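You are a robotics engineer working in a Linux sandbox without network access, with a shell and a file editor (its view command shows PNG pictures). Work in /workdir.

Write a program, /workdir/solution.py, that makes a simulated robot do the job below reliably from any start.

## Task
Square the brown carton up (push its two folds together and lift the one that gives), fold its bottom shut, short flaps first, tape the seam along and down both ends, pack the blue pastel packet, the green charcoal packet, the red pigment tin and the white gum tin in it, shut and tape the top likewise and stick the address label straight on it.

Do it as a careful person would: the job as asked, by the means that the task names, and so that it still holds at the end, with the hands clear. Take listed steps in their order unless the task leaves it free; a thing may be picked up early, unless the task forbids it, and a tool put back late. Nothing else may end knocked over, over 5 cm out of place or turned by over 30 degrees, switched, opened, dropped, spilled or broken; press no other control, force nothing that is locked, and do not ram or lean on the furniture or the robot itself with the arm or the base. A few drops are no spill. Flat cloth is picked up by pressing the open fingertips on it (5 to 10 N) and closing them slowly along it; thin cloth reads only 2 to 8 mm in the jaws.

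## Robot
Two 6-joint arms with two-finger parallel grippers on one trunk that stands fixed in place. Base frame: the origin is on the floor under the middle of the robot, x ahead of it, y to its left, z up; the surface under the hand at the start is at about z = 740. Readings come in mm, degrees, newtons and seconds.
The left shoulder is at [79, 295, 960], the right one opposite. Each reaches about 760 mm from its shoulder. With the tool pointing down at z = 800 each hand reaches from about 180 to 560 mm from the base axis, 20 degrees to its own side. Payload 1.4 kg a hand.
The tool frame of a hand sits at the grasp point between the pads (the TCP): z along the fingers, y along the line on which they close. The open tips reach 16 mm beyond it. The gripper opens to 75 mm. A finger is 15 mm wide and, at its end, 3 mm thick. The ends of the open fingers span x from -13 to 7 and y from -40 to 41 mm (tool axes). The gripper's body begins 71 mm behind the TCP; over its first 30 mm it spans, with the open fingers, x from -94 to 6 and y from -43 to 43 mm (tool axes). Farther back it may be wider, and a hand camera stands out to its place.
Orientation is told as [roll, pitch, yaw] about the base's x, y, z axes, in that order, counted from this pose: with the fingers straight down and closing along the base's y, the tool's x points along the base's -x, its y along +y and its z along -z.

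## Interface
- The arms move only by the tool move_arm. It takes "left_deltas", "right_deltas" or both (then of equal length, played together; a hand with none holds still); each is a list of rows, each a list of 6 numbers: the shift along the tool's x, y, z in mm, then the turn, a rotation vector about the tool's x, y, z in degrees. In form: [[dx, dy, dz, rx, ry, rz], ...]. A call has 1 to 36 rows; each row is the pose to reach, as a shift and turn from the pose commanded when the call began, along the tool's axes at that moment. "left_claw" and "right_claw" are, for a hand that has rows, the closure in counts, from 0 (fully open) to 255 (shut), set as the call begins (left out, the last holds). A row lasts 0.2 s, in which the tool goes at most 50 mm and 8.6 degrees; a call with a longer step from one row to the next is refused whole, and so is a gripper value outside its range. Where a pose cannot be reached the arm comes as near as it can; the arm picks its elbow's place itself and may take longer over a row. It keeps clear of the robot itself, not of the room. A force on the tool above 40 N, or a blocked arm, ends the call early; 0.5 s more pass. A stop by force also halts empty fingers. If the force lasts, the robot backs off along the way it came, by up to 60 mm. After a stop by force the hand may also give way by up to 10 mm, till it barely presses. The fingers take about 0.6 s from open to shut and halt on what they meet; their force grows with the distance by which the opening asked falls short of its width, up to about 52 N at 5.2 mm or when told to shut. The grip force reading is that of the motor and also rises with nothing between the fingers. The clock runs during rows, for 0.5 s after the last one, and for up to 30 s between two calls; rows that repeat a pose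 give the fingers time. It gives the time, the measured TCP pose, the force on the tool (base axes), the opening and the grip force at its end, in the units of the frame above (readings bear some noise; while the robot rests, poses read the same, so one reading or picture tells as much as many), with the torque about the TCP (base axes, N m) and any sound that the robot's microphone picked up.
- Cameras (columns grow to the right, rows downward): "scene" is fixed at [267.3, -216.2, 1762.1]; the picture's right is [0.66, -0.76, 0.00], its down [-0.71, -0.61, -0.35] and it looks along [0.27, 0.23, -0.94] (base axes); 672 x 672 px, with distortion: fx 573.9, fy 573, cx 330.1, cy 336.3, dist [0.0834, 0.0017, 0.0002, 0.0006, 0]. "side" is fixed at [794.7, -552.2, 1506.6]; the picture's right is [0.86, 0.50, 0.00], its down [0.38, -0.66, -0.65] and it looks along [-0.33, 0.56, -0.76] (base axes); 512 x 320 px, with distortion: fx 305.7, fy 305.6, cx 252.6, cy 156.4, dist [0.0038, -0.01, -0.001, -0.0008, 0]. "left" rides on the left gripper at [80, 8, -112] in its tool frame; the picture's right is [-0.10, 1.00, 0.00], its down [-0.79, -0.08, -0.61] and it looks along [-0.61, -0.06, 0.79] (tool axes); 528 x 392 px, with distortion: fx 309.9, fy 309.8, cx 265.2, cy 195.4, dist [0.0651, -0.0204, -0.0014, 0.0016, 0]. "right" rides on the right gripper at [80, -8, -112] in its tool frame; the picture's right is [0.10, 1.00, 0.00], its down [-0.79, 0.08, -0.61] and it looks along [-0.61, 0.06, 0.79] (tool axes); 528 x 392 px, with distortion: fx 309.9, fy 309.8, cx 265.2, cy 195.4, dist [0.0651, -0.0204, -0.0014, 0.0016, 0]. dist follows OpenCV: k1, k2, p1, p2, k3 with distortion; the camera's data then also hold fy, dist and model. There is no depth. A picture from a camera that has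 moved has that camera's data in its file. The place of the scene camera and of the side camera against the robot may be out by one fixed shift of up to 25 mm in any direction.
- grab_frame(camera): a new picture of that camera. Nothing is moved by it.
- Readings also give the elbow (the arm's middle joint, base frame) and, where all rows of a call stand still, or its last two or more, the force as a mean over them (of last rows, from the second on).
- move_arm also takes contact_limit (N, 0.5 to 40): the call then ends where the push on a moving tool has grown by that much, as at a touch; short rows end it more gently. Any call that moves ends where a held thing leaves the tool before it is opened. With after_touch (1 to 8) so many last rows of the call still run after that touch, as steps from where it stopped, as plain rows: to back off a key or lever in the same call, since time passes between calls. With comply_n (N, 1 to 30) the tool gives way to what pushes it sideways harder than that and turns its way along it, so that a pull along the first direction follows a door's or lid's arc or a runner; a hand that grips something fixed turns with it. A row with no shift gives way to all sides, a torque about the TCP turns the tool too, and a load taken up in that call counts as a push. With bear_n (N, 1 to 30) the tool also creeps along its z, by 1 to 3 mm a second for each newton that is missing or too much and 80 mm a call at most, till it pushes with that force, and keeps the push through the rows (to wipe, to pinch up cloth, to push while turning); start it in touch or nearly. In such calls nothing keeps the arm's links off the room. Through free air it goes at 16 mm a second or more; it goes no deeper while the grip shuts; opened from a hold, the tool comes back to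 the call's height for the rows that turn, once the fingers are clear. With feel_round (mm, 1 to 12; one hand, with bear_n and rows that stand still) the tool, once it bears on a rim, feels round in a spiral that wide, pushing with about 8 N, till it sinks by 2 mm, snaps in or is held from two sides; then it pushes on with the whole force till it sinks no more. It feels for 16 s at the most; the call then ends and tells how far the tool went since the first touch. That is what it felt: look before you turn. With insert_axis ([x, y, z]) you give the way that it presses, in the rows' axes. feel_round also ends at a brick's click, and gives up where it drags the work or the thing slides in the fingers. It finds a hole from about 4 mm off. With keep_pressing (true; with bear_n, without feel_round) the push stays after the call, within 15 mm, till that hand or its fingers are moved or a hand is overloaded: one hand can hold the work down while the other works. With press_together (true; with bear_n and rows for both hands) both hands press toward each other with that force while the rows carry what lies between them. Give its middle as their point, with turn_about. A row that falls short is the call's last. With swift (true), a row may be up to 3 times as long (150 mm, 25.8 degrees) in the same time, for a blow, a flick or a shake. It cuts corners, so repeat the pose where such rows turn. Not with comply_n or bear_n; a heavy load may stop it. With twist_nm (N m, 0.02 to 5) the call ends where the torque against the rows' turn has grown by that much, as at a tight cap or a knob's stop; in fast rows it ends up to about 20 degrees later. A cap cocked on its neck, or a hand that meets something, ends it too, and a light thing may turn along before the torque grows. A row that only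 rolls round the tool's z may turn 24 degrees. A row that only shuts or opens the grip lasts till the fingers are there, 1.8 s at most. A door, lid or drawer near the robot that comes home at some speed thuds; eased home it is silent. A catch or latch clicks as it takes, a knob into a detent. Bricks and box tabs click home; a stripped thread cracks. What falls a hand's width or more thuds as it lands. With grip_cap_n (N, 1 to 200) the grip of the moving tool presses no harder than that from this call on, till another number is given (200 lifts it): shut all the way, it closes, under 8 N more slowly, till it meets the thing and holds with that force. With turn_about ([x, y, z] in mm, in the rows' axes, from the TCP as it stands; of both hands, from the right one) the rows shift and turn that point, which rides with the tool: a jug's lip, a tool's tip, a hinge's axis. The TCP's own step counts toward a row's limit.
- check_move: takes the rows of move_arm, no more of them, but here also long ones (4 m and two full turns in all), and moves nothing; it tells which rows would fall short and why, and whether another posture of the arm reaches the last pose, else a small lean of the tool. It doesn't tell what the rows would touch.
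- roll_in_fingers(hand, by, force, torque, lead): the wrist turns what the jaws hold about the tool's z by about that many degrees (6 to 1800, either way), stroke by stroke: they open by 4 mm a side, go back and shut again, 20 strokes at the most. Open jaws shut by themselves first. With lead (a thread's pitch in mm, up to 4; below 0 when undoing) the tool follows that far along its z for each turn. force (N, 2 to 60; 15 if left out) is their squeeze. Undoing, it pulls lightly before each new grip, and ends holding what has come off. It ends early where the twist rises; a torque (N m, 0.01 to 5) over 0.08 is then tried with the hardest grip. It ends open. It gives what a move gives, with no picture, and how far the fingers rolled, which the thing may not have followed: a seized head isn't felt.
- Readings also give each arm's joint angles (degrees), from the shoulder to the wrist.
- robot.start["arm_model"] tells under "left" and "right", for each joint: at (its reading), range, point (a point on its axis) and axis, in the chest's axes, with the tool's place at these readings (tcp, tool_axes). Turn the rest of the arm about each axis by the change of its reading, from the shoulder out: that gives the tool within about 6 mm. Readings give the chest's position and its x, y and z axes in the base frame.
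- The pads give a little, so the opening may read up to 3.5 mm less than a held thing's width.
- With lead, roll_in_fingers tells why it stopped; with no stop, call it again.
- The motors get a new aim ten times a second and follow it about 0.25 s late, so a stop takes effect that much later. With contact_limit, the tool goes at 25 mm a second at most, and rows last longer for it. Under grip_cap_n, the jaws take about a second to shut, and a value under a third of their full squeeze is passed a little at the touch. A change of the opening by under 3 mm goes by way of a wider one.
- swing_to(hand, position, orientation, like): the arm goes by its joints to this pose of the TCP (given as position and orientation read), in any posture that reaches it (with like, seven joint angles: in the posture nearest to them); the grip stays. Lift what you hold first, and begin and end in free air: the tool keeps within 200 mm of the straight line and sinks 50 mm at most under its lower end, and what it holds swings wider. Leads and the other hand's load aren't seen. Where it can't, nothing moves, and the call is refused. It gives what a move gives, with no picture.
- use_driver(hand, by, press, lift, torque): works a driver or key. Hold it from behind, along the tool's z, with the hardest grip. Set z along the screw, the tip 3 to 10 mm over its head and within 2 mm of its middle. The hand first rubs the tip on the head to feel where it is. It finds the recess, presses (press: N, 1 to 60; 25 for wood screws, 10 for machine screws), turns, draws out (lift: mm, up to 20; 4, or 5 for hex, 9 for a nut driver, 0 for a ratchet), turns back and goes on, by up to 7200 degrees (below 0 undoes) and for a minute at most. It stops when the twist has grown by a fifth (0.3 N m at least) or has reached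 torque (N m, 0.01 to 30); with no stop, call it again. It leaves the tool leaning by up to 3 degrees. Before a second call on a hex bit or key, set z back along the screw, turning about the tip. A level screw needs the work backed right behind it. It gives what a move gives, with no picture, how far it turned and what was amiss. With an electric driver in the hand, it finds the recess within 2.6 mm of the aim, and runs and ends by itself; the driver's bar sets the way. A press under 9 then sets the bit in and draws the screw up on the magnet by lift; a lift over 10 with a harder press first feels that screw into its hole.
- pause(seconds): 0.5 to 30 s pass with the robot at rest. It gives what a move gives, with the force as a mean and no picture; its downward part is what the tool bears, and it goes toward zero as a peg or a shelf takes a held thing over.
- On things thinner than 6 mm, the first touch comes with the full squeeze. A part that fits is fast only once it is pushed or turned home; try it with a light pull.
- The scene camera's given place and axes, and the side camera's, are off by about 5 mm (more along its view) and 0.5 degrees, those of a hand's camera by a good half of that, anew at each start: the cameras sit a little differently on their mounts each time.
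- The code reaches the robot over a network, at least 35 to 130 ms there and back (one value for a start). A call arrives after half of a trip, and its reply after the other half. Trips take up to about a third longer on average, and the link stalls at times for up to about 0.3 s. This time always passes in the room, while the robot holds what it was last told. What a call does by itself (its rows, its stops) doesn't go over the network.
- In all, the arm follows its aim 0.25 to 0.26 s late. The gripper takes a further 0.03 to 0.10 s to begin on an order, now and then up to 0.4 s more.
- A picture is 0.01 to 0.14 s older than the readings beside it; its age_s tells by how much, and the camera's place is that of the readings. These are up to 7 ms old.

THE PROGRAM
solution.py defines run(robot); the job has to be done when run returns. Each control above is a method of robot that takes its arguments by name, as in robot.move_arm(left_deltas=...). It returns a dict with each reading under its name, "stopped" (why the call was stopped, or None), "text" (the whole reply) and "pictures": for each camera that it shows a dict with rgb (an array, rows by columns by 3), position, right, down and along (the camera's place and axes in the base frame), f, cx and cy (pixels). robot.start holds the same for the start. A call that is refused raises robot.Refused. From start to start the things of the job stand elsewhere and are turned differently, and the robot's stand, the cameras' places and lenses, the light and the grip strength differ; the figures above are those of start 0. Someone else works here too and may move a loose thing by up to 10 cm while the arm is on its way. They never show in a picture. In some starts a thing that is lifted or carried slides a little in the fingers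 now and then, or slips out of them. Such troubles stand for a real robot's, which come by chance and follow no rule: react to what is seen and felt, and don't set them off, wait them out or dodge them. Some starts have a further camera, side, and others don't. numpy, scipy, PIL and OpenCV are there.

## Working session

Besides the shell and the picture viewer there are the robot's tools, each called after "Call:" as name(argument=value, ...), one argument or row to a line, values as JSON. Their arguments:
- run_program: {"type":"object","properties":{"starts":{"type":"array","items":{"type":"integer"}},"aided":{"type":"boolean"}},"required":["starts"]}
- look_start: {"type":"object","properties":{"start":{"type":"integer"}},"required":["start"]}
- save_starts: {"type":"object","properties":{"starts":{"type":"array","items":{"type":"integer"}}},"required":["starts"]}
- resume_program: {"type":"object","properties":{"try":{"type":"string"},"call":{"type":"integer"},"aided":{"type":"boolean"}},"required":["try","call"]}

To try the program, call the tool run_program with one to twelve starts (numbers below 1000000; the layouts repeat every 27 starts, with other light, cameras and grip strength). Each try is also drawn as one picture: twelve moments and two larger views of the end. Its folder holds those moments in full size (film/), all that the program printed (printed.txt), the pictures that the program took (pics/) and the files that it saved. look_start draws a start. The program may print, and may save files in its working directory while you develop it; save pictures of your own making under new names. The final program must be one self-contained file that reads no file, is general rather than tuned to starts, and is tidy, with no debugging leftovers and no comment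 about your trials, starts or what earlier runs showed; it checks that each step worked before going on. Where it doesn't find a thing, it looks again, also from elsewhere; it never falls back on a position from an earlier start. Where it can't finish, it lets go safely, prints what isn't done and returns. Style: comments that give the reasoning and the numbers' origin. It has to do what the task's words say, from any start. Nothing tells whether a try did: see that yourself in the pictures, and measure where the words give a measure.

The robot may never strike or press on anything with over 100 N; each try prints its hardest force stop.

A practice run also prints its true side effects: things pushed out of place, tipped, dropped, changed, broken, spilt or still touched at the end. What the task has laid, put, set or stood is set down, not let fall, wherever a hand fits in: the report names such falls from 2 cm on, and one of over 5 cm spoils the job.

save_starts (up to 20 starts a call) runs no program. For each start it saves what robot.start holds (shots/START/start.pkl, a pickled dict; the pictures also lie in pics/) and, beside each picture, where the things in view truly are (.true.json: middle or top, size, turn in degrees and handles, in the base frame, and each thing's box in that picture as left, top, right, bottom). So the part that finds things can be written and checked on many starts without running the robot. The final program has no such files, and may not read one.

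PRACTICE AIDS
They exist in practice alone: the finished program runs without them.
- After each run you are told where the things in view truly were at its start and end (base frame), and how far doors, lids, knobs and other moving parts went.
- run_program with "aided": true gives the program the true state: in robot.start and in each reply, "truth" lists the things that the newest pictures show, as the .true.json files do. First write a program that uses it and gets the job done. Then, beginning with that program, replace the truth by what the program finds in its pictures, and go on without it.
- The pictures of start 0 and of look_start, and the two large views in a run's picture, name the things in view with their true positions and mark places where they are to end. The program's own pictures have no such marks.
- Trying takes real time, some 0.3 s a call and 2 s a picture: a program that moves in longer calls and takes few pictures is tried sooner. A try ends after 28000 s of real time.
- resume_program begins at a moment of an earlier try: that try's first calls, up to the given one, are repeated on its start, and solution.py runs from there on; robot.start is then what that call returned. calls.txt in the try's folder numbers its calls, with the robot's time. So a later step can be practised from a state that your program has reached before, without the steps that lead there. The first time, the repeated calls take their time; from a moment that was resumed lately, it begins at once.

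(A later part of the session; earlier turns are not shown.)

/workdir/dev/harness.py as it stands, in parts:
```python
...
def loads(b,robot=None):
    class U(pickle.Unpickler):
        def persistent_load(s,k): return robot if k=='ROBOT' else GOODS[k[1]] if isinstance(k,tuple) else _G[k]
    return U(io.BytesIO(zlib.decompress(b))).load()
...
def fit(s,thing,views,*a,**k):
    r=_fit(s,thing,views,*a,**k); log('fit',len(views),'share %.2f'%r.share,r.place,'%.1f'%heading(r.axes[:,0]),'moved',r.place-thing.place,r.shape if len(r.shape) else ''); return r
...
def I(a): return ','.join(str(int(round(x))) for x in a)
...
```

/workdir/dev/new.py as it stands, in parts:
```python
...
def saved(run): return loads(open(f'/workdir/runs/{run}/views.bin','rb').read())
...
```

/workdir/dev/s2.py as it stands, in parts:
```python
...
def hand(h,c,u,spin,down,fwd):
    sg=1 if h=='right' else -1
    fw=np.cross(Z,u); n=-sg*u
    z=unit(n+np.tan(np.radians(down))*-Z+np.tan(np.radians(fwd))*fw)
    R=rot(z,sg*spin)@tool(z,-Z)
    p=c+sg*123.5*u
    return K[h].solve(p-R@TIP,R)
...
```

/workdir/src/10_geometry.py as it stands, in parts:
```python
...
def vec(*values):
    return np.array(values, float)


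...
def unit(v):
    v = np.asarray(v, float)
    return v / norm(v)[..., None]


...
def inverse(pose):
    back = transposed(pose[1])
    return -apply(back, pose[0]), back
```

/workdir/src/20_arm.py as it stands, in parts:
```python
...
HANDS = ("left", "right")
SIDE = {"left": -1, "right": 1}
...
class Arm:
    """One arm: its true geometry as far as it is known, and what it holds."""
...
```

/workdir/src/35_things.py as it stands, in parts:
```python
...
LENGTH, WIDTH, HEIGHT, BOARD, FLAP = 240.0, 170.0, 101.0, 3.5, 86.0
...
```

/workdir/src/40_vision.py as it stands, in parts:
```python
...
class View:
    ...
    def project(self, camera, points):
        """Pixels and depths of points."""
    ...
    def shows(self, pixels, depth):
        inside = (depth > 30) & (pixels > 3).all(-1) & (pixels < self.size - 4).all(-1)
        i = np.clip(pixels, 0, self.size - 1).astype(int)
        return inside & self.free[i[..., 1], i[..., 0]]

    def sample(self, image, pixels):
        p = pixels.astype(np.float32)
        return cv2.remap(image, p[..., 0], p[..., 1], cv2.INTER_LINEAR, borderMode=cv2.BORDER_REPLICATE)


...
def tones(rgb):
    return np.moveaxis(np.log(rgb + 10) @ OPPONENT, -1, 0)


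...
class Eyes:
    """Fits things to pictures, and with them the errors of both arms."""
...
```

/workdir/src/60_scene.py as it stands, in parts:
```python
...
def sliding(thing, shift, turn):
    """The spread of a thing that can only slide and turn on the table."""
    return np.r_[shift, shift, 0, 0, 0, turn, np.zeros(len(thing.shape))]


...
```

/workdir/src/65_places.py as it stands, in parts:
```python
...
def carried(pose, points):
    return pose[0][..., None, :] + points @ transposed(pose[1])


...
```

View /workdir/v/a.png

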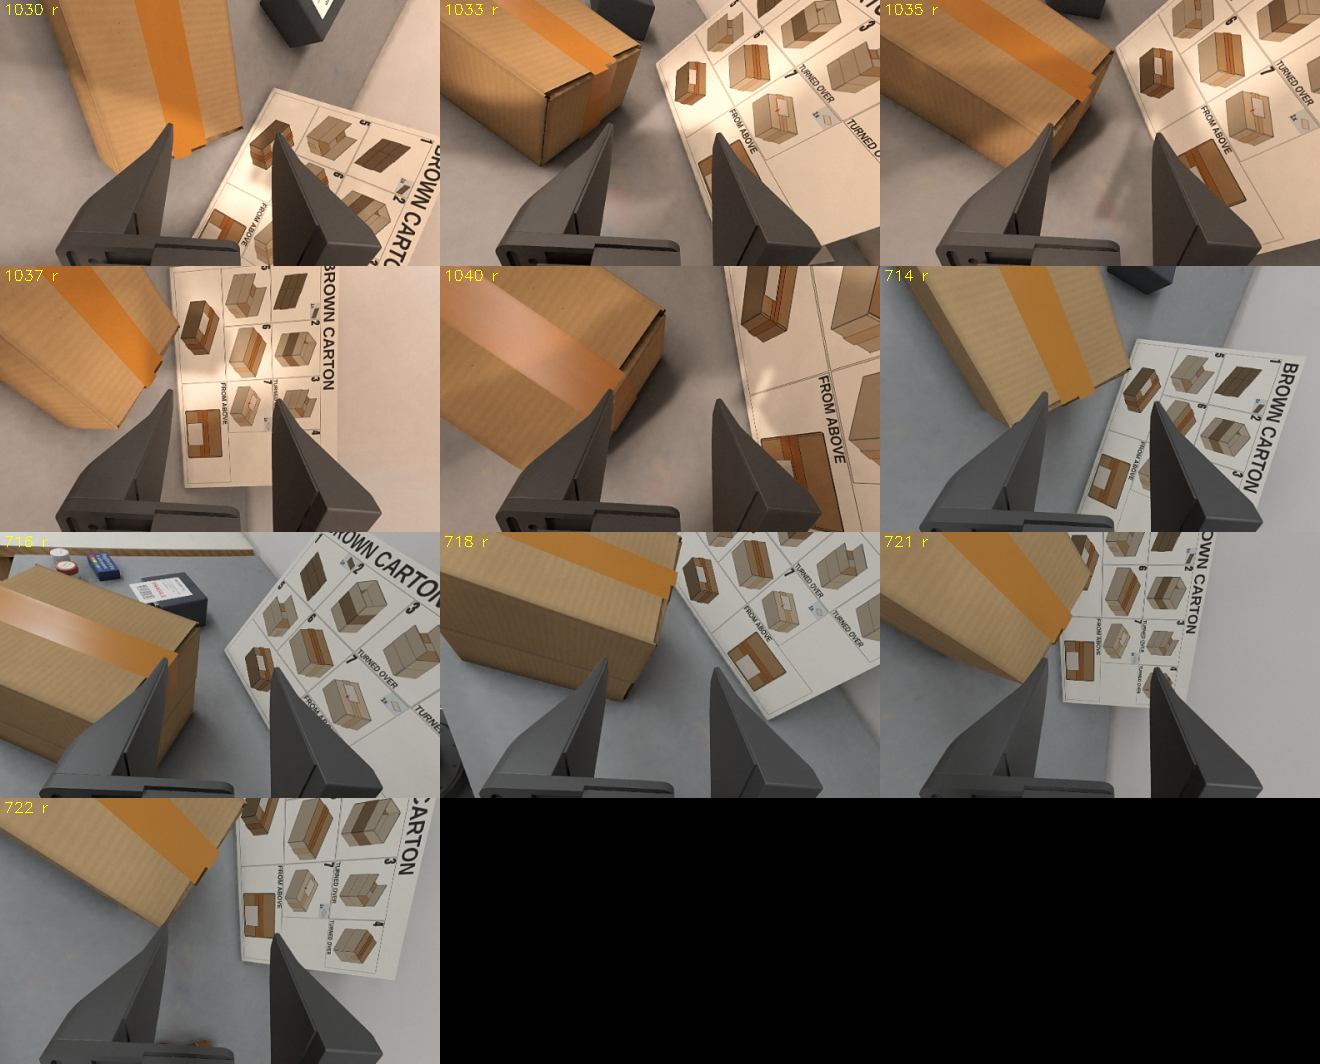

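```bash
cd /workdir; cat > dev/t4.py <<'EOF'
exec(open('/workdir/dev/new.py').read())
near_label_parts=None
for run in sys.argv[1:]:
    try: V,T=saved(run)
    except Exception as e: print(run,e); continue
    for t,names,b in V:
        if 'tape_shows' not in names: continue
        view,errs,cov,things=loads(b); arms={h:Arm(h) for h in HANDS}; E=Eyes(arms); E.cov=cov
        for h in HANDS: arms[h].errors=errs[h]
        carton=things['carton']; s=SIDE[view.hand]
        points = vec(*[(s * along, 0, HEIGHT / 2 + BOARD) for along in range(5, 116, 10)], *[(s * (LENGTH / 2 + BOARD), 0, HEIGHT / 2 - down) for down in range(6, 27, 4)])
        found, camera = E.fit(carton, [view], sliding(carton, 4, 2)), E.camera(view)
        pixels, depth = view.project(camera, carried(found.pose, points[:, None] + np.outer(np.arange(-54, 55, 9), Y)))
        warm = np.where(view.shows(pixels, depth), tones(view.sample(view.image, pixels)[..., :3])[1], np.nan)
        so = np.array([warm[:, k - 1:k + 2].min(1) - (warm[:, k - 4] + warm[:, k + 4]) / 2 for k in range(4, 9)])
        facing = unit(carried(inverse(found.pose), camera[0])[0] - points[-1])[0] * s
        print(run[4:],round(t),view.hand[0],'sh %.2f f %.2f'%(found.share,facing),I(100*np.nan_to_num(so,nan=-.09).max(0)[:12]),'|',I(100*np.nan_to_num(so,nan=-.09).max(0)[12:]))
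EOF
python dev/t4.py 064_start{16,22,24,17,25,26,18,19,20,23}
```

```text
start16 484 l sh 0.43 f 0.08 59,62,57,60,58,56,57,55,55,54,50,46 | 11,10,16,14,9,8
start16 486 l sh 0.59 f 0.69 49,48,50,50,51,55,55,57,57,57,60,61 | 58,69,66,70,68,65
start16 496 r sh 0.57 f 0.04 -9,-9,-9,-9,46,50,58,60,61,63,66,66 | 29,44,34,29,29,14
start16 498 r sh 0.59 f 0.33 28,31,35,40,41,41,43,45,46,32,-9,-9 | 27,25,28,24,24,21
start16 1020 l sh 0.62 f 0.10 57,55,56,56,56,55,57,57,55,53,49,44 | 39,39,33,25,15,10
start16 1022 l sh 0.46 f 0.53 53,48,-9,-9,-9,-9,-9,56,55,55,56,56 | 57,64,59,59,57,57
start16 1030 r sh 0.50 f -0.28 63,60,58,59,59,61,57,59,-9,-9,-9,44 | -9,-9,16,38,62,-9
start16 1033 r sh 0.63 f 0.39 -9,19,34,41,45,51,54,58,60,57,59,66 | 16,8,7,8,7,10
start16 1034 r sh 0.55 f 0.12 53,55,59,61,58,58,53,53,53,57,57,58 | 21,19,19,13,15,12
start16 1037 r sh 0.51 f -0.40 -2,59,60,62,61,61,62,63,63,62,57,62 | 93,76,60,55,58,56
start16 1040 r sh 0.47 f 0.19 -1,-5,-9,-10,-6,4,6,7,4,12,-7,-9 | -9,-9,-9,-9,-9,-9
start16 1170 l sh 0.51 f 0.45 57,52,56,58,58,58,58,60,62,63,60,65 | 44,52,48,43,45,45
start16 1178 r sh 0.61 f 0.15 36,41,45,50,53,55,63,66,65,68,67,64 | 15,30,3,7,7,1
start16 1181 r sh 0.56 f -0.08 -9,-9,53,53,55,56,66,68,68,66,66,66 | 55,64,48,71,56,51
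start16 1183 r sh 0.53 f -0.06 -9,-9,-9,-9,-9,-9,-9,-9,-9,-9,-9,-9 | -9,-9,-9,-9,-9,-9
start16 1186 r sh 0.63 f 0.49 5,7,2,10,13,15,26,35,42,50,52,57 | 21,17,20,17,19,25
start22 704 l sh 0.62 f 0.26 56,60,61,59,60,73,-9,-9,-9,61,60,48 | 40,39,37,32,27,19
start22 706 l sh 0.55 f 0.25 51,50,49,49,48,47,46,50,47,52,52,52 | 34,29,24,22,22,20
start22 714 r sh 0.57 f -0.22 59,60,61,60,60,60,61,59,58,-9,53,49 | 51,41,49,51,56,55
start22 716 r sh 0.77 f 0.34 4,7,6,12,20,26,32,41,46,52,55,-9 | -9,-9,-9,-9,-9,-9
start22 718 r sh 0.61 f -0.15 -9,-9,-3,53,57,59,62,62,63,65,63,60 | 48,42,43,48,51,29
start22 721 r sh 0.52 f -0.62 -9,54,54,55,55,56,55,57,55,55,55,75 | 71,65,58,55,54,56
start22 722 r sh 0.65 f -0.37 -9,-9,-9,-9,-9,-9,57,58,56,56,54,53 | 55,58,54,55,55,54
start22 854 l sh 0.44 f 0.04 62,63,62,62,61,60,58,54,51,-9,-9,-9 | -9,-9,-9,-9,-9,-9
start22 856 l sh 0.46 f 0.52 52,52,52,53,54,55,52,52,52,52,52,-9 | -9,-9,-9,-9,-9,-9
start22 859 l sh 0.48 f 0.63 46,47,47,48,49,49,50,51,52,53,52,55 | 79,79,78,80,79,78
start22 869 r sh 0.52 f -0.09 54,56,56,59,58,59,60,59,-9,-9,-9,39 | 38,36,49,40,36,30
start22 871 r sh 0.56 f -0.46 60,58,59,56,56,55,55,52,54,-9,-9,55 | 86,29,39,41,-9,-9
start22 873 r sh 0.57 f 0.28 8,16,23,28,36,42,47,53,56,58,23,-9 | -9,-9,-9,-9,-9,-9
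start22 875 r sh 0.50 f -0.10 55,59,57,61,61,61,60,60,61,57,-9,-9 | -9,-9,-9,-9,-9,-9
start22 877 r sh 0.55 f 0.46 -9,-6,1,5,9,16,21,28,37,43,46,55 | 25,27,27,25,25,24
start22 1379 l sh 0.57 f 0.14 54,56,54,54,54,52,53,52,50,51,49,45 | 31,31,19,19,17,14
start22 1381 l sh 0.00 f 0.15 54,54,54,55,56,56,58,57,58,61,60,62 | 38,54,56,54,48,31
start22 1384 l sh 0.48 f 0.76 36,37,38,41,42,43,43,46,48,49,51,53 | 65,65,64,61,62,63
start22 1392 r sh 0.52 f -0.21 59,60,61,61,62,61,60,60,-9,-9,-9,-9 | -9,-9,-9,-9,-9,-9
start22 1395 r sh 0.50 f 0.24 28,36,43,46,53,56,58,58,55,52,53,-9 | -9,-9,-9,-9,-9,-9
start22 1397 r sh 0.46 f -0.25 58,56,58,58,56,58,57,-9,-9,-9,58,54 | 71,64,54,52,54,54
start22 1400 r sh 0.55 f 0.67 5,3,1,-3,-7,-10,-9,-9,-9,-9,-9,-9 | 39,39,39,41,38,40
start24 506 l sh 0.40 f 0.12 63,63,65,64,65,64,63,65,64,62,61,60 | 34,32,31,30,27,25
start24 509 l sh 0.00 f 0.44 44,45,44,46,45,46,-9,-9,-9,-9,-9,-9 | 75,74,74,72,70,71
start24 518 r sh 0.46 f 0.06 22,29,37,41,45,52,52,57,-9,-9,59,60 | 24,33,29,22,11,2
start24 521 r sh 0.66 f 0.21 46,47,46,45,43,41,41,37,38,39,39,36 | 13,-4,1,3,3,4
start24 524 r sh 0.60 f -0.52 63,59,60,57,59,56,55,54,53,53,51,-9 | -9,-9,-9,-9,41,49
start24 526 r sh 0.51 f -0.10 59,59,56,55,59,58,58,55,58,58,57,57 | 51,57,36,29,26,29
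start24 533 r sh 0.55 f -0.16 -9,-9,-9,-9,-9,-9,-9,-9,-9,-9,-9,-9 | 45,40,46,47,44,-9
start24 670 l sh 0.42 f 0.05 65,65,63,62,59,57,58,-9,-9,-9,-9,-9 | 4,3,5,10,11,10
start24 673 l sh 0.54 f 0.48 57,55,54,56,54,54,56,55,52,54,51,56 | 51,60,54,54,55,55
start24 680 r sh 0.48 f -0.09 -9,22,30,36,45,47,52,53,58,-9,-9,-9 | 55,48,48,57,62,58
start24 683 r sh 0.54 f 0.35 32,33,35,41,44,44,46,48,46,45,44,43 | 13,12,13,14,11,12
start17 613 l sh 0.49 f 0.17 60,62,61,62,63,61,63,-9,-9,-9,-9,-9 | 12,17,16,11,6,3
start17 616 l sh 0.55 f 0.32 53,55,54,55,54,53,54,54,56,57,56,61 | 45,47,40,34,33,31
start17 623 r sh 0.49 f -0.26 -9,62,61,60,62,59,62,60,59,56,58,59 | 52,59,51,45,51,56
start17 625 r sh 0.50 f 0.17 27,36,41,47,-9,51,54,53,54,53,50,53 | 31,20,12,2,0,-2
start17 627 r sh 0.55 f 0.54 8,8,4,5,3,3,-1,-4,-7,-3,4,5 | 39,44,43,40,39,42
start17 1195 l sh 0.52 f -0.04 50,53,53,54,58,57,60,60,63,63,66,69 | 37,31,48,57,58,57
start17 1197 l sh 0.67 f 0.43 -9,-9,-9,-9,59,58,61,61,61,60,62,65 | 53,52,45,45,44,44
start17 1207 r sh 0.52 f -0.08 -9,-9,-9,-9,-9,-9,-9,56,59,59,59,56 | 64,64,54,43,43,42
start17 1210 r sh 0.45 f 0.20 38,39,45,48,46,-9,46,42,43,43,46,46 | 21,16,13,4,6,5
start17 1212 r sh 0.54 f 0.58 1,-1,-3,-2,-8,-9,-9,-9,-9,-9,-9,-9 | 33,43,43,43,39,41
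start25 502 l sh 0.49 f 0.30 62,62,61,63,66,62,63,60,65,64,67,64 | 46,50,48,45,44,43
start25 514 r sh 0.50 f 0.03 -9,-9,-9,46,49,51,53,54,56,58,56,61 | 17,29,39,27,20,18
start25 516 r sh 0.55 f 0.34 36,39,40,44,46,45,45,45,43,32,-9,-9 | 22,19,19,20,15,15
start25 1030 l sh 0.59 f 0.10 63,58,61,62,58,59,58,57,56,53,48,44 | 37,32,23,16,16,19
start25 1032 l sh 0.46 f 0.52 -9,-9,-9,-9,-9,-9,-9,49,53,56,54,59 | 64,69,67,64,60,60
start25 1040 r sh 0.52 f -0.44 58,59,58,54,54,54,54,51,55,55,53,65 | 64,66,62,55,55,55
start25 1043 r sh 0.48 f 0.28 -9,9,27,34,38,45,53,54,54,55,57,60 | 3,-9,-9,-9,-9,-9
start25 1045 r sh 0.44 f 0.20 -9,3,10,20,26,35,38,41,44,49,55,48 | 33,35,35,31,27,24
start26 503 l sh 0.53 f 0.15 62,63,62,65,65,-9,-9,-9,-9,65,62,60 | 18,15,12,11,11,11
start26 505 l sh 0.63 f -0.10 50,53,51,52,52,55,58,57,57,61,63,62 | 86,56,44,62,65,59
start26 513 r sh 0.62 f -0.15 59,58,60,59,55,59,12,57,55,56,56,53 | 69,40,49,49,48,51
start26 516 r sh 0.58 f -0.50 -9,-9,-9,58,58,58,53,53,55,51,51,60 | 70,54,51,54,52,51
start26 519 r sh 0.70 f 0.49 -6,-9,-10,-12,-9,-7,-4,2,4,3,11,22 | 39,48,47,44,42,40
start26 983 l sh 0.66 f 0.03 62,57,59,62,59,58,54,53,52,46,41,34 | 30,30,29,29,22,19
start26 986 l sh 0.50 f 0.10 54,53,52,53,55,54,57,57,58,59,58,62 | 27,29,45,62,61,49
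start26 989 l sh 0.64 f 0.60 52,53,56,56,55,57,55,54,57,60,56,44 | 60,61,61,59,59,57
start26 997 r sh 0.68 f -0.26 59,60,60,57,58,59,58,57,-9,-9,-9,-9 | -9,-9,-9,-9,-9,-9
start26 999 r sh 0.66 f 0.38 -9,-9,-9,-9,-9,-9,0,15,24,31,38,46 | 36,60,42,39,41,37
start18 621 l sh 0.59 f 0.18 64,65,67,67,66,70,67,67,-9,-9,-9,-9 | -9,-9,-9,-9,-9,-9
start18 624 l sh 0.57 f 0.06 57,56,57,60,61,63,67,69,69,67,68,68 | 50,44,31,28,35,42
start18 626 l sh 0.69 f 0.58 39,41,42,44,49,52,54,56,56,57,58,53 | 67,62,64,61,63,60
start18 633 r sh 0.60 f -0.11 65,67,68,64,62,66,62,-9,40,42,66,65 | 38,64,54,51,26,19
start18 636 r sh 0.60 f -0.50 65,64,62,67,71,68,66,65,66,63,63,72 | 95,79,65,62,61,62
start18 639 r sh 0.56 f 0.43 -9,-9,-9,-9,5,18,29,38,44,47,52,55 | 25,22,23,25,29,34
start19 542 l sh 0.43 f 0.00 63,65,63,65,63,62,62,57,-9,-9,-1,32 | 28,28,25,20,12,12
start19 545 l sh 0.61 f 0.49 56,53,56,55,55,-9,-9,-9,-9,-9,57,55 | 44,48,50,57,55,56
start19 552 r sh 0.59 f -0.29 61,66,65,64,66,64,63,63,63,59,61,60 | 68,63,49,54,56,58
start19 555 r sh 0.54 f 0.07 56,55,58,56,53,52,52,51,50,50,53,45 | 35,28,31,19,9,2
start19 557 r sh 0.64 f 0.47 -9,-9,-9,-1,-5,4,0,-7,-11,-2,7,3 | 38,35,37,35,35,34
start20 459 l sh 0.43 f 0.06 68,65,58,54,55,53,55,51,54,52,54,47 | 15,16,20,27,27,22
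start20 462 l sh 0.58 f 0.68 -9,-9,-9,-9,51,50,53,53,54,57,59,62 | 58,74,68,69,68,65
start20 471 r sh 0.58 f 0.03 -9,-9,-9,-9,61,66,67,69,71,73,73,70 | 45,61,59,43,29,7
start20 473 r sh 0.56 f 0.30 24,30,37,47,53,60,62,59,56,-9,-9,-9 | 22,13,8,8,4,4
start20 476 r sh 0.54 f -0.10 -9,-9,-9,-9,-9,-9,14,13,70,67,68,70 | 62,56,43,23,22,18
start20 478 r sh 0.62 f 0.68 -9,-1,1,0,-1,-3,-9,-9,-9,-9,-9,-9 | -2,24,21,24,21,23
start23 513 l sh 0.41 f 0.07 59,61,61,61,58,57,55,54,49,45,39,34 | 13,15,16,16,16,16
start23 516 l sh 0.56 f 0.68 43,44,46,46,47,50,50,50,51,56,54,57 | 66,67,64,65,64,64
start23 526 r sh 0.58 f 0.03 -9,-9,-9,-9,50,53,55,55,56,57,56,52 | 27,38,37,28,21,11
start23 528 r sh 0.58 f 0.29 36,38,41,42,44,45,43,45,24,-9,-9,-9 | 19,18,21,24,25,27
```

```bash
cd /workdir && wc -l src/* && cat src/80_folding.py
```

```text
    11 src/00_head.py
    96 src/10_geometry.py
   160 src/20_arm.py
    42 src/30_shapes.py
    73 src/35_things.py
   306 src/40_vision.py
    68 src/45_finding.py
   382 src/50_motion.py
    58 src/55_choosing.py
   199 src/60_scene.py
    62 src/65_places.py
   193 src/70_goods.py
   165 src/75_opening.py
   138 src/80_folding.py
   128 src/85_gun.py
   172 src/87_taping.py
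    63 src/90_packing.py
   174 src/92_label.py
   132 src/95_run.py
  2622 total


# ---------------------------------------------------------------- moving and folding the standing carton

# How far from the middle of an end wall the fingertips may press: 13 mm are left to its edges.
TIP_FIELD = vec(WIDTH, HEIGHT) / 2 - 13
# How far from the walls they begin and end.
STAND_OFF = 22


def carrying_ways(scene, poses):
    """Places and orientations of the shut fingertips that go through the poses with the end walls, and their ease."""
    thing, ways, scores = scene.things["carton"], {}, []
    rooms = [Room(scene.parts("carton") + thing.build(pose, thing.shape)) for pose in poses]
    # The carton can swing on the fingertips as on a spindle.  They press through its centre of gravity or,
    # if it is to roll, toward the side that is to come up, so that its weight helps.
    volumes = [(part.shape.half.prod(), corners_of(part).mean(0)) for part in thing.parts()]
    centre = (np.average([middle for _, middle in volumes], 0, [volume for volume, _ in volumes]) - thing.place) @ thing.axes
    up, final_up = poses[0][1][2], poses[-1][1][2]
    level = (centre + 50 * (final_up - up * (up @ final_up)))[1:].clip(-TIP_FIELD, TIP_FIELD)
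    for hand in HANDS:
        own, score = cone(-SIDE[hand] * X, 70)
        places = [pose[0] + pose[1] @ vec(SIDE[hand] * (LENGTH / 2 + BOARD + 4), *level) for pose in poses]
        worst = np.zeros(len(own))
        for k, gap in [(0, STAND_OFF), (-1, STAND_OFF), *[(k, 0) for k in range(len(poses))]]:
            able, axes = np.isfinite(worst), poses[k][1]
            worst[able] = np.minimum(worst[able], ease(scene.body.arms[hand], places[k] + SIDE[hand] * gap * axes[:, 0],
                                                       axes @ own[able], rooms[k], touching=True))
        k = best_of(score + worst, f"press on the carton's {hand} end")
        ways[hand] = [(place, pose[1] @ own[k]) for place, pose in zip(places, poses)]
        scores.append((score + worst)[k])
    return ways, min(scores)


def carry_carton(scene, poses, squeeze=6):
    """Take the carton through the poses, its end walls pressed between the hands."""
    body, thing = scene.body, scene.things["carton"]
    ways = carrying_ways(scene, poses)[0]

    def at(k, gap=0, push=0):
        inward = {hand: -SIDE[hand] * poses[k][1][:, 0] for hand in HANDS}
        return {hand: Goal(ways[hand][k][0] - gap * inward[hand], ways[hand][k][1], push * inward[hand]) for hand in HANDS}

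    def follow(*stages, **options):
        body.move({hand: [stage[hand] for stage in stages] for hand in HANDS}, **options)

    body.travel(at(0, STAND_OFF), scene.room(), dict.fromkeys(HANDS, 0))
    scene.carton_doubts = [thing, Thing(thing.build, poses[-1], thing.shape)]
    body.settle(*HANDS)
    follow(at(0, 6), at(0), at(0, 0, squeeze), rows=3)
    follow(*[at(k, 0, squeeze) for k in range(1, len(poses))], step=10, rows=3)
    scene.things["carton"] = scene.carton_doubts[-1]
    follow(at(-1), at(-1, 8), at(-1, STAND_OFF), rows=3)


def sliding_poses(thing, spot):
    return list(zip(*poses_between(thing.pose, (spot[0] + (thing.place[2] - TABLE) * Z, spot[1]), 4)))


def slide_to(scene, spot, within):
    """See that the standing carton is at the spot, to within so many mm at its ends."""
    for _ in range(3):
        poses = sliding_poses(scene.things["carton"], spot)
        if norm(carried(poses[0], FOOTPRINT) - carried(poses[-1], FOOTPRINT)).max() < within:
            return
        carry_carton(scene, poses)
        see_carton(scene, flaps=0)


def quarter_turn(thing, spot):
    """Poses in which the carton is lifted just clear of the table, rolled away from the robot, and set down at the spot."""
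    corners = carried(inverse(thing.pose), outline_of(thing))
    rolls = np.r_[0, np.linspace(0, 90, 7), 90]
    axes = rz(rolls / 90 * wrap(heading(spot[1][:, 0]) - heading(thing.axes[:, 0]))) @ thing.axes @ about(0, -rolls)
    heights = TABLE - (axes @ corners.T)[:, 2].min(1) + np.r_[0, np.full(7, 20), 0]
    places = thing.place + np.outer(rolls / 90, spot[0] - thing.place)
    return list(zip(np.c_[places[:, :2], heights], axes))


# How a pair of flaps is creased: which flap each hand takes, and at some of its angles the fingertips' distance
# from the hinge, the hand's lean, how far it may stray from that, and the push that such board needs.
# A crease springs back by over a third, so the short flaps go right in to the wall to lie level afterward.
Creasing = namedtuple("Creasing", "flaps angles radii leans spreads pushes")
SHORT = Creasing({"left": 3, "right": 1}, *vec((0, 64, 35, 45, 1.5), (25, 64, 35, 45, 2), (50, 64, 32, 45, 2.6),
                                               (75, 63, 28, 45, 3.1), (100, 61, 25, 40, 3.7), (125, 58, 20, 30, 4.2),
                                               (150, 58, 12, 22, 4.8), (162, 58, 8, 22, 5)).T)
LONG = Creasing({"left": 2, "right": 0}, *vec(*[(angle, 64, 45, 70, 2 + angle / 13) for angle in range(0, 91, 15)]).T)


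def folded(thing, creasing, angle):
    shape = thing.shape.copy()
    shape[TOP][list(creasing.flaps.values())] = angle
    return Thing(thing.build, thing.pose, shape)


def folding_ways(scene, creasing):
    """For each hand the places, orientations and pushing directions of its fingertips on its flap."""
    thing, ways = scene.things["carton"], {}
    for hand, k in creasing.flaps.items():
        frames = [folded(thing, creasing, angle).parts()[3 * k + 2].pose for angle in creasing.angles]
        inward = thing.parts()[3 * k].pose[1][:, 1]
        places = [frame[0] + frame[1] @ vec(0, -7, radius) for frame, radius in zip(frames, creasing.radii)]
        # The fingers may lie along the flap that they bend, so it is reckoned a little further on.
        rooms = [Room([*scene.parts("carton"), *folded(thing, creasing, angle + 6).parts(), fence(thing.place, inward)])
                 for angle in creasing.angles]
        cones = [cone(cs(lean)[1] * inward - cs(lean)[0] * Z, spread) for lean, spread in zip(creasing.leans, creasing.spreads)]
        ways[hand] = list(zip(places, steer(scene.body.arms[hand], places, rooms, cones), [frame[1][:, 1] for frame in frames]))
    return ways


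def crease(scene, creasing):
    """Bend two opposite flaps at once, so that the two pushes cancel, and hold them till the creases have set."""
    body, ways = scene.body, folding_ways(scene, creasing)
    angles, pushes = creasing.angles, creasing.pushes

    def at(k, push=0, gap=0):
        return {hand: Goal(way[k][0] - gap * way[k][2], way[k][1], push * way[k][2]) for hand, way in ways.items()}

    def follow(*stages, **options):
        body.move({hand: [stage[hand] for stage in stages] for hand in HANDS}, **options)

    # A flap may lean outward, or be bent part of the way already.
    least = scene.things["carton"].shape[TOP][list(creasing.flaps.values())].min()
    first = max(0, np.searchsorted(angles, least) - 1)
    body.travel(at(first, gap=20 + 1.2 * max(0, -least)), scene.room(), dict.fromkeys(HANDS, 0))
    body.settle(*HANDS)
    scene.carton_doubts = [folded(scene.things["carton"], creasing, angle) for angle in (0, 50, 95)]
    follow(at(first, gap=5), rows=3)
    extra = 0
    for k in [*range(first + 1, len(angles)), -1]:
        follow(at(k, pushes[k] + extra), rows=4)
        # The stiffness of the board is not known beforehand: what the hands lag behind is made up for.
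        extra += np.clip(0.15 * np.mean([(way[k][0] - body.pose(hand)[0]) @ way[k][2] for hand, way in ways.items()]), -2, 2)
    body.wait(5)
    rest = 0.62 * angles[-1]
    back = [k for k in range(len(angles) - 1)[::-1] if angles[k] > rest - 30]
    follow(*[at(k, 0.4 * pushes[k] * (angles[k] > rest + 10), 4) for k in back], at(back[-1], gap=25), rows=3)
    scene.things["carton"] = folded(scene.things["carton"], creasing, rest)
```

```bash
cd /workdir && cat src/90_packing.py src/95_run.py
```

```text
# ---------------------------------------------------------------- packing

def turn_over(scene):
    """Stand the carton on its taped bottom at the packing spot, in two quarter turns."""
    if scene.things["carton"].axes[2, 2] > 0.5:
        slide_to(scene, scene.packing_spot, 40)
    while scene.things["carton"].axes[2, 2] > -0.5:
        carry_carton(scene, quarter_turn(scene.things["carton"], scene.packing_spot), 10)
        see_carton(scene, 10, 0, 0)
    carton = scene.things["carton"]
    spot = on_table(*carton.place[:2], heading(carton.axes[:, 0]))
    scene.things["carton"] = standing(spot, 180 - carton.shape[CORNER], (90, 90), (0, 0))
    scene.turned_over = True


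# How far across the carton each of the goods goes, and on what.  The gripper is 86 mm wide and 200 mm long, so it
# only gets down near the middle; the ends have to stay empty anyway, for the short flaps to be creased.
PACKING = {"blue packet": (33, None), "green packet": (-31, None),
           "red tin": (33, "blue packet"), "white tin": (-31, "green packet")}


def packed_pose(scene, name, grasp):
    """The pose of one of the goods in the carton, as the upright hand puts it there."""
    across, under = PACKING[name]
    place = vec(4, across, BOARD - HEIGHT / 2)
    if under:
        place[1:] = np.clip(scene.packed[under][1], across - 5, across + 5), place[2] + extent(under)[2]
    axes = DOWN @ grasp[1].T
    return chained(scene.things["carton"].pose, (place - (foot(name) @ axes.T)[:, 2].min() * Z, axes))


def way_in(arm, place, axes):
    """Goals from over the flaps down to a pose in the carton.  High up, the hand has to lean in order to reach."""
    top, way = TABLE + HEIGHT + FLAP + 55, []
    leans = turn(np.cross(place - shoulder(arm.hand), Z), np.arange(0, 36, 1.5)) @ axes
    for level in np.linspace(top, place[2] + 45, 4):
        margins = arm.joints(vec(*place[:2], level), leans)[1]
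        way.append(Goal(vec(*place[:2], level), leans[np.argmax(np.minimum(margins, 3))]))
    return way


def pack(scene, name):
    """Put one of the goods down in the open carton."""
    body, arm, lean = scene.body, scene.body.arms["left"], grasps(name)[1]
    park(scene, name)
    grasp = take(scene, "left", name, np.where(lean < 10, -(lean / 5) ** 2, -np.inf))
    body.move({"left": Goal(body.aim("left").place + 35 * Z)})
    body.travel({"left": way_in(arm, *chained(packed_pose(scene, name, grasp), grasp))[0]}, scene.room())
    scene.check_hold("left")
    see_carton(scene, 4, 0, 3, ("left",), from_here=True)
    pose = packed_pose(scene, name, grasp)
    way = way_in(arm, *chained(pose, grasp))
    body.travel({"left": way[0]}, scene.room())
    body.move({"left": way[1]}, step=15)
    body.settle("left")
    body.move({"left": way[2:]}, step=15)
    set_down(scene, "left", pose)
    body.move({"left": way[::-1]}, step=20)
    thing = scene.things.pop(name)
    found = scene.eyes.fit(thing, [scene.picture("left")], np.r_[5, 5, 4, 0, 0, 4 * ("packet" in name)])
    scene.packed[name] = carried(inverse(scene.things["carton"].pose), found.place)[0]


# ---------------------------------------------------------------- the job

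def draw_back(scene):
    """End all pushes and raise the hands off the work; turning the shoulders up is possible from any posture."""
    body = scene.body
    with suppress(GiveUp):
        body.move({hand: Goal(*body.pose(hand)) for hand in HANDS}, rows=2)
    for hand in HANDS:
        if hand not in scene.in_hand:
            body.grip(hand, body.opening(hand) + 15)
    body.play({hand: (between(body.q(hand), body.q(hand) - vec(0, 16, -4, 0, 0, 0), 8).clip(*RANGE.T), np.zeros((8, 3)))
               for hand in HANDS})


def recover(scene):
    """After a mishap: put back what the hands still hold, and find what they have lost or may have moved."""
    for hand in [hand for hand in scene.in_hand if not scene.holds(hand)]:
        scene.lost[hand] = scene.in_hand.pop(hand), scene.body.pose(hand)[0]
        scene.body.arms[hand].empty()
    draw_back(scene)
    for hand, held in list(scene.in_hand.items()):
        if held.name == "gun":
            put_gun_back(scene)
        elif held.name in GOODS:
            place, axes = chained(held.thing.pose, held.grasp)
            scene.body.travel({hand: Goal(place + 55 * Z, axes)}, scene.room())
            set_down(scene, hand, held.thing.pose)
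    if scene.carton_doubts:
        find_carton(scene)
    for hand, (held, place) in list(scene.lost.items()):
        areas = [(hand, patch(*spot[:2], 250, 250)) for spot in (place, held.thing.place, place)]
        scene.body.grip(hand, 75)
        scene.hunt(held.name, [], areas + WHOLE_TABLE)
        del scene.lost[hand]


def attempt(scene, step, *details):
    """Do a step, and again after a mishap."""
    for count in range(4):
        try:
            if count:
                recover(scene)
            return step(scene, *details)
        except (GiveUp, scene.body.robot.Refused) as mishap:
            if count == 3:
                raise GiveUp(mishap) from None
            print(f"{mishap}; trying again")


def find_everything(scene):
    scene.things.clear()
    survey(scene)
    choose_places(scene)


def clear_the_table(scene):
    for name in sorted(GOODS, key=lambda name: norm(scene.things[name].place - shoulder("left"))):
        attempt(scene, park, name)


def square_up(scene):
    if scene.things["carton"].shape[CORNER] < 10:
        lay_out(scene)
    if scene.things["carton"].shape[CORNER] < 82:
        press_open(scene, 142)
        if see_carton(scene, 15, 8, 0).shape[CORNER] < 82:
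            raise GiveUp("the carton sprang back")


def stand_carton(scene):
    if scene.things["carton"].build is lying_carton_parts:
        stand_up(scene)
        see_carton(scene, 15)


def fold_flaps(scene, creasing, least):
    crease(scene, creasing)
    if see_carton(scene).shape[TOP][list(creasing.flaps.values())].min() < least:
        raise GiveUp("a flap sprang back")


def fold_short_flaps(scene):
    slide_to(scene, scene.folding_spot, 100 if scene.turned_over else 45)
    fold_flaps(scene, SHORT, 70)


def fold_long_flaps(scene):
    slide_to(scene, scene.taping_spots["top" if scene.turned_over else "bottom"], 20)
    fold_flaps(scene, LONG, 35)


def tape_shut(scene):
    tape_seam(scene)
    flaps = see_carton(scene, flaps=4).shape[TOP]
    if flaps[::2].min() < 70 or not all(tape_shows(scene, hand) for hand in HANDS):
        raise GiveUp("the tape does not show all along the seam and down both ends")
    scene.things["carton"].shape[TOP] = 90


def pack_goods(scene):
    for name in GOODS:
        if name not in scene.packed:
            slide_to(scene, scene.packing_spot, 25 if scene.packed else 15)
            attempt(scene, pack, name)


def return_gun(scene):
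    shift_gun(scene, tuple(part[None] for part in scene.gun_home), 0)


JOB = [("find the things", find_everything), ("clear the table", clear_the_table), ("square the carton up", square_up),
       ("stand the carton up", stand_carton), ("fold the short bottom flaps", fold_short_flaps),
       ("fold the long bottom flaps", fold_long_flaps), ("tape the bottom", tape_shut), ("turn the carton over", turn_over),
       ("pack the goods", pack_goods), ("fold the short top flaps", fold_short_flaps),
       ("fold the long top flaps", fold_long_flaps), ("tape the top", tape_shut), ("put the gun back", return_gun),
       ("lay the label on", lay_label), ("press the label on", press_label)]


def run(robot):
    scene = Scene(robot)
    for count, (_, step) in enumerate(JOB):
        try:
            attempt(scene, step)
        except GiveUp as mishap:
            print(f"Gave up, as {mishap}.  Not done: " + ", ".join(name for name, _ in JOB[count:]) + ".")
            with suppress(GiveUp, robot.Refused):
                recover(scene)
            return
    with suppress(GiveUp, robot.Refused):
        scene.step_aside(*HANDS)
```

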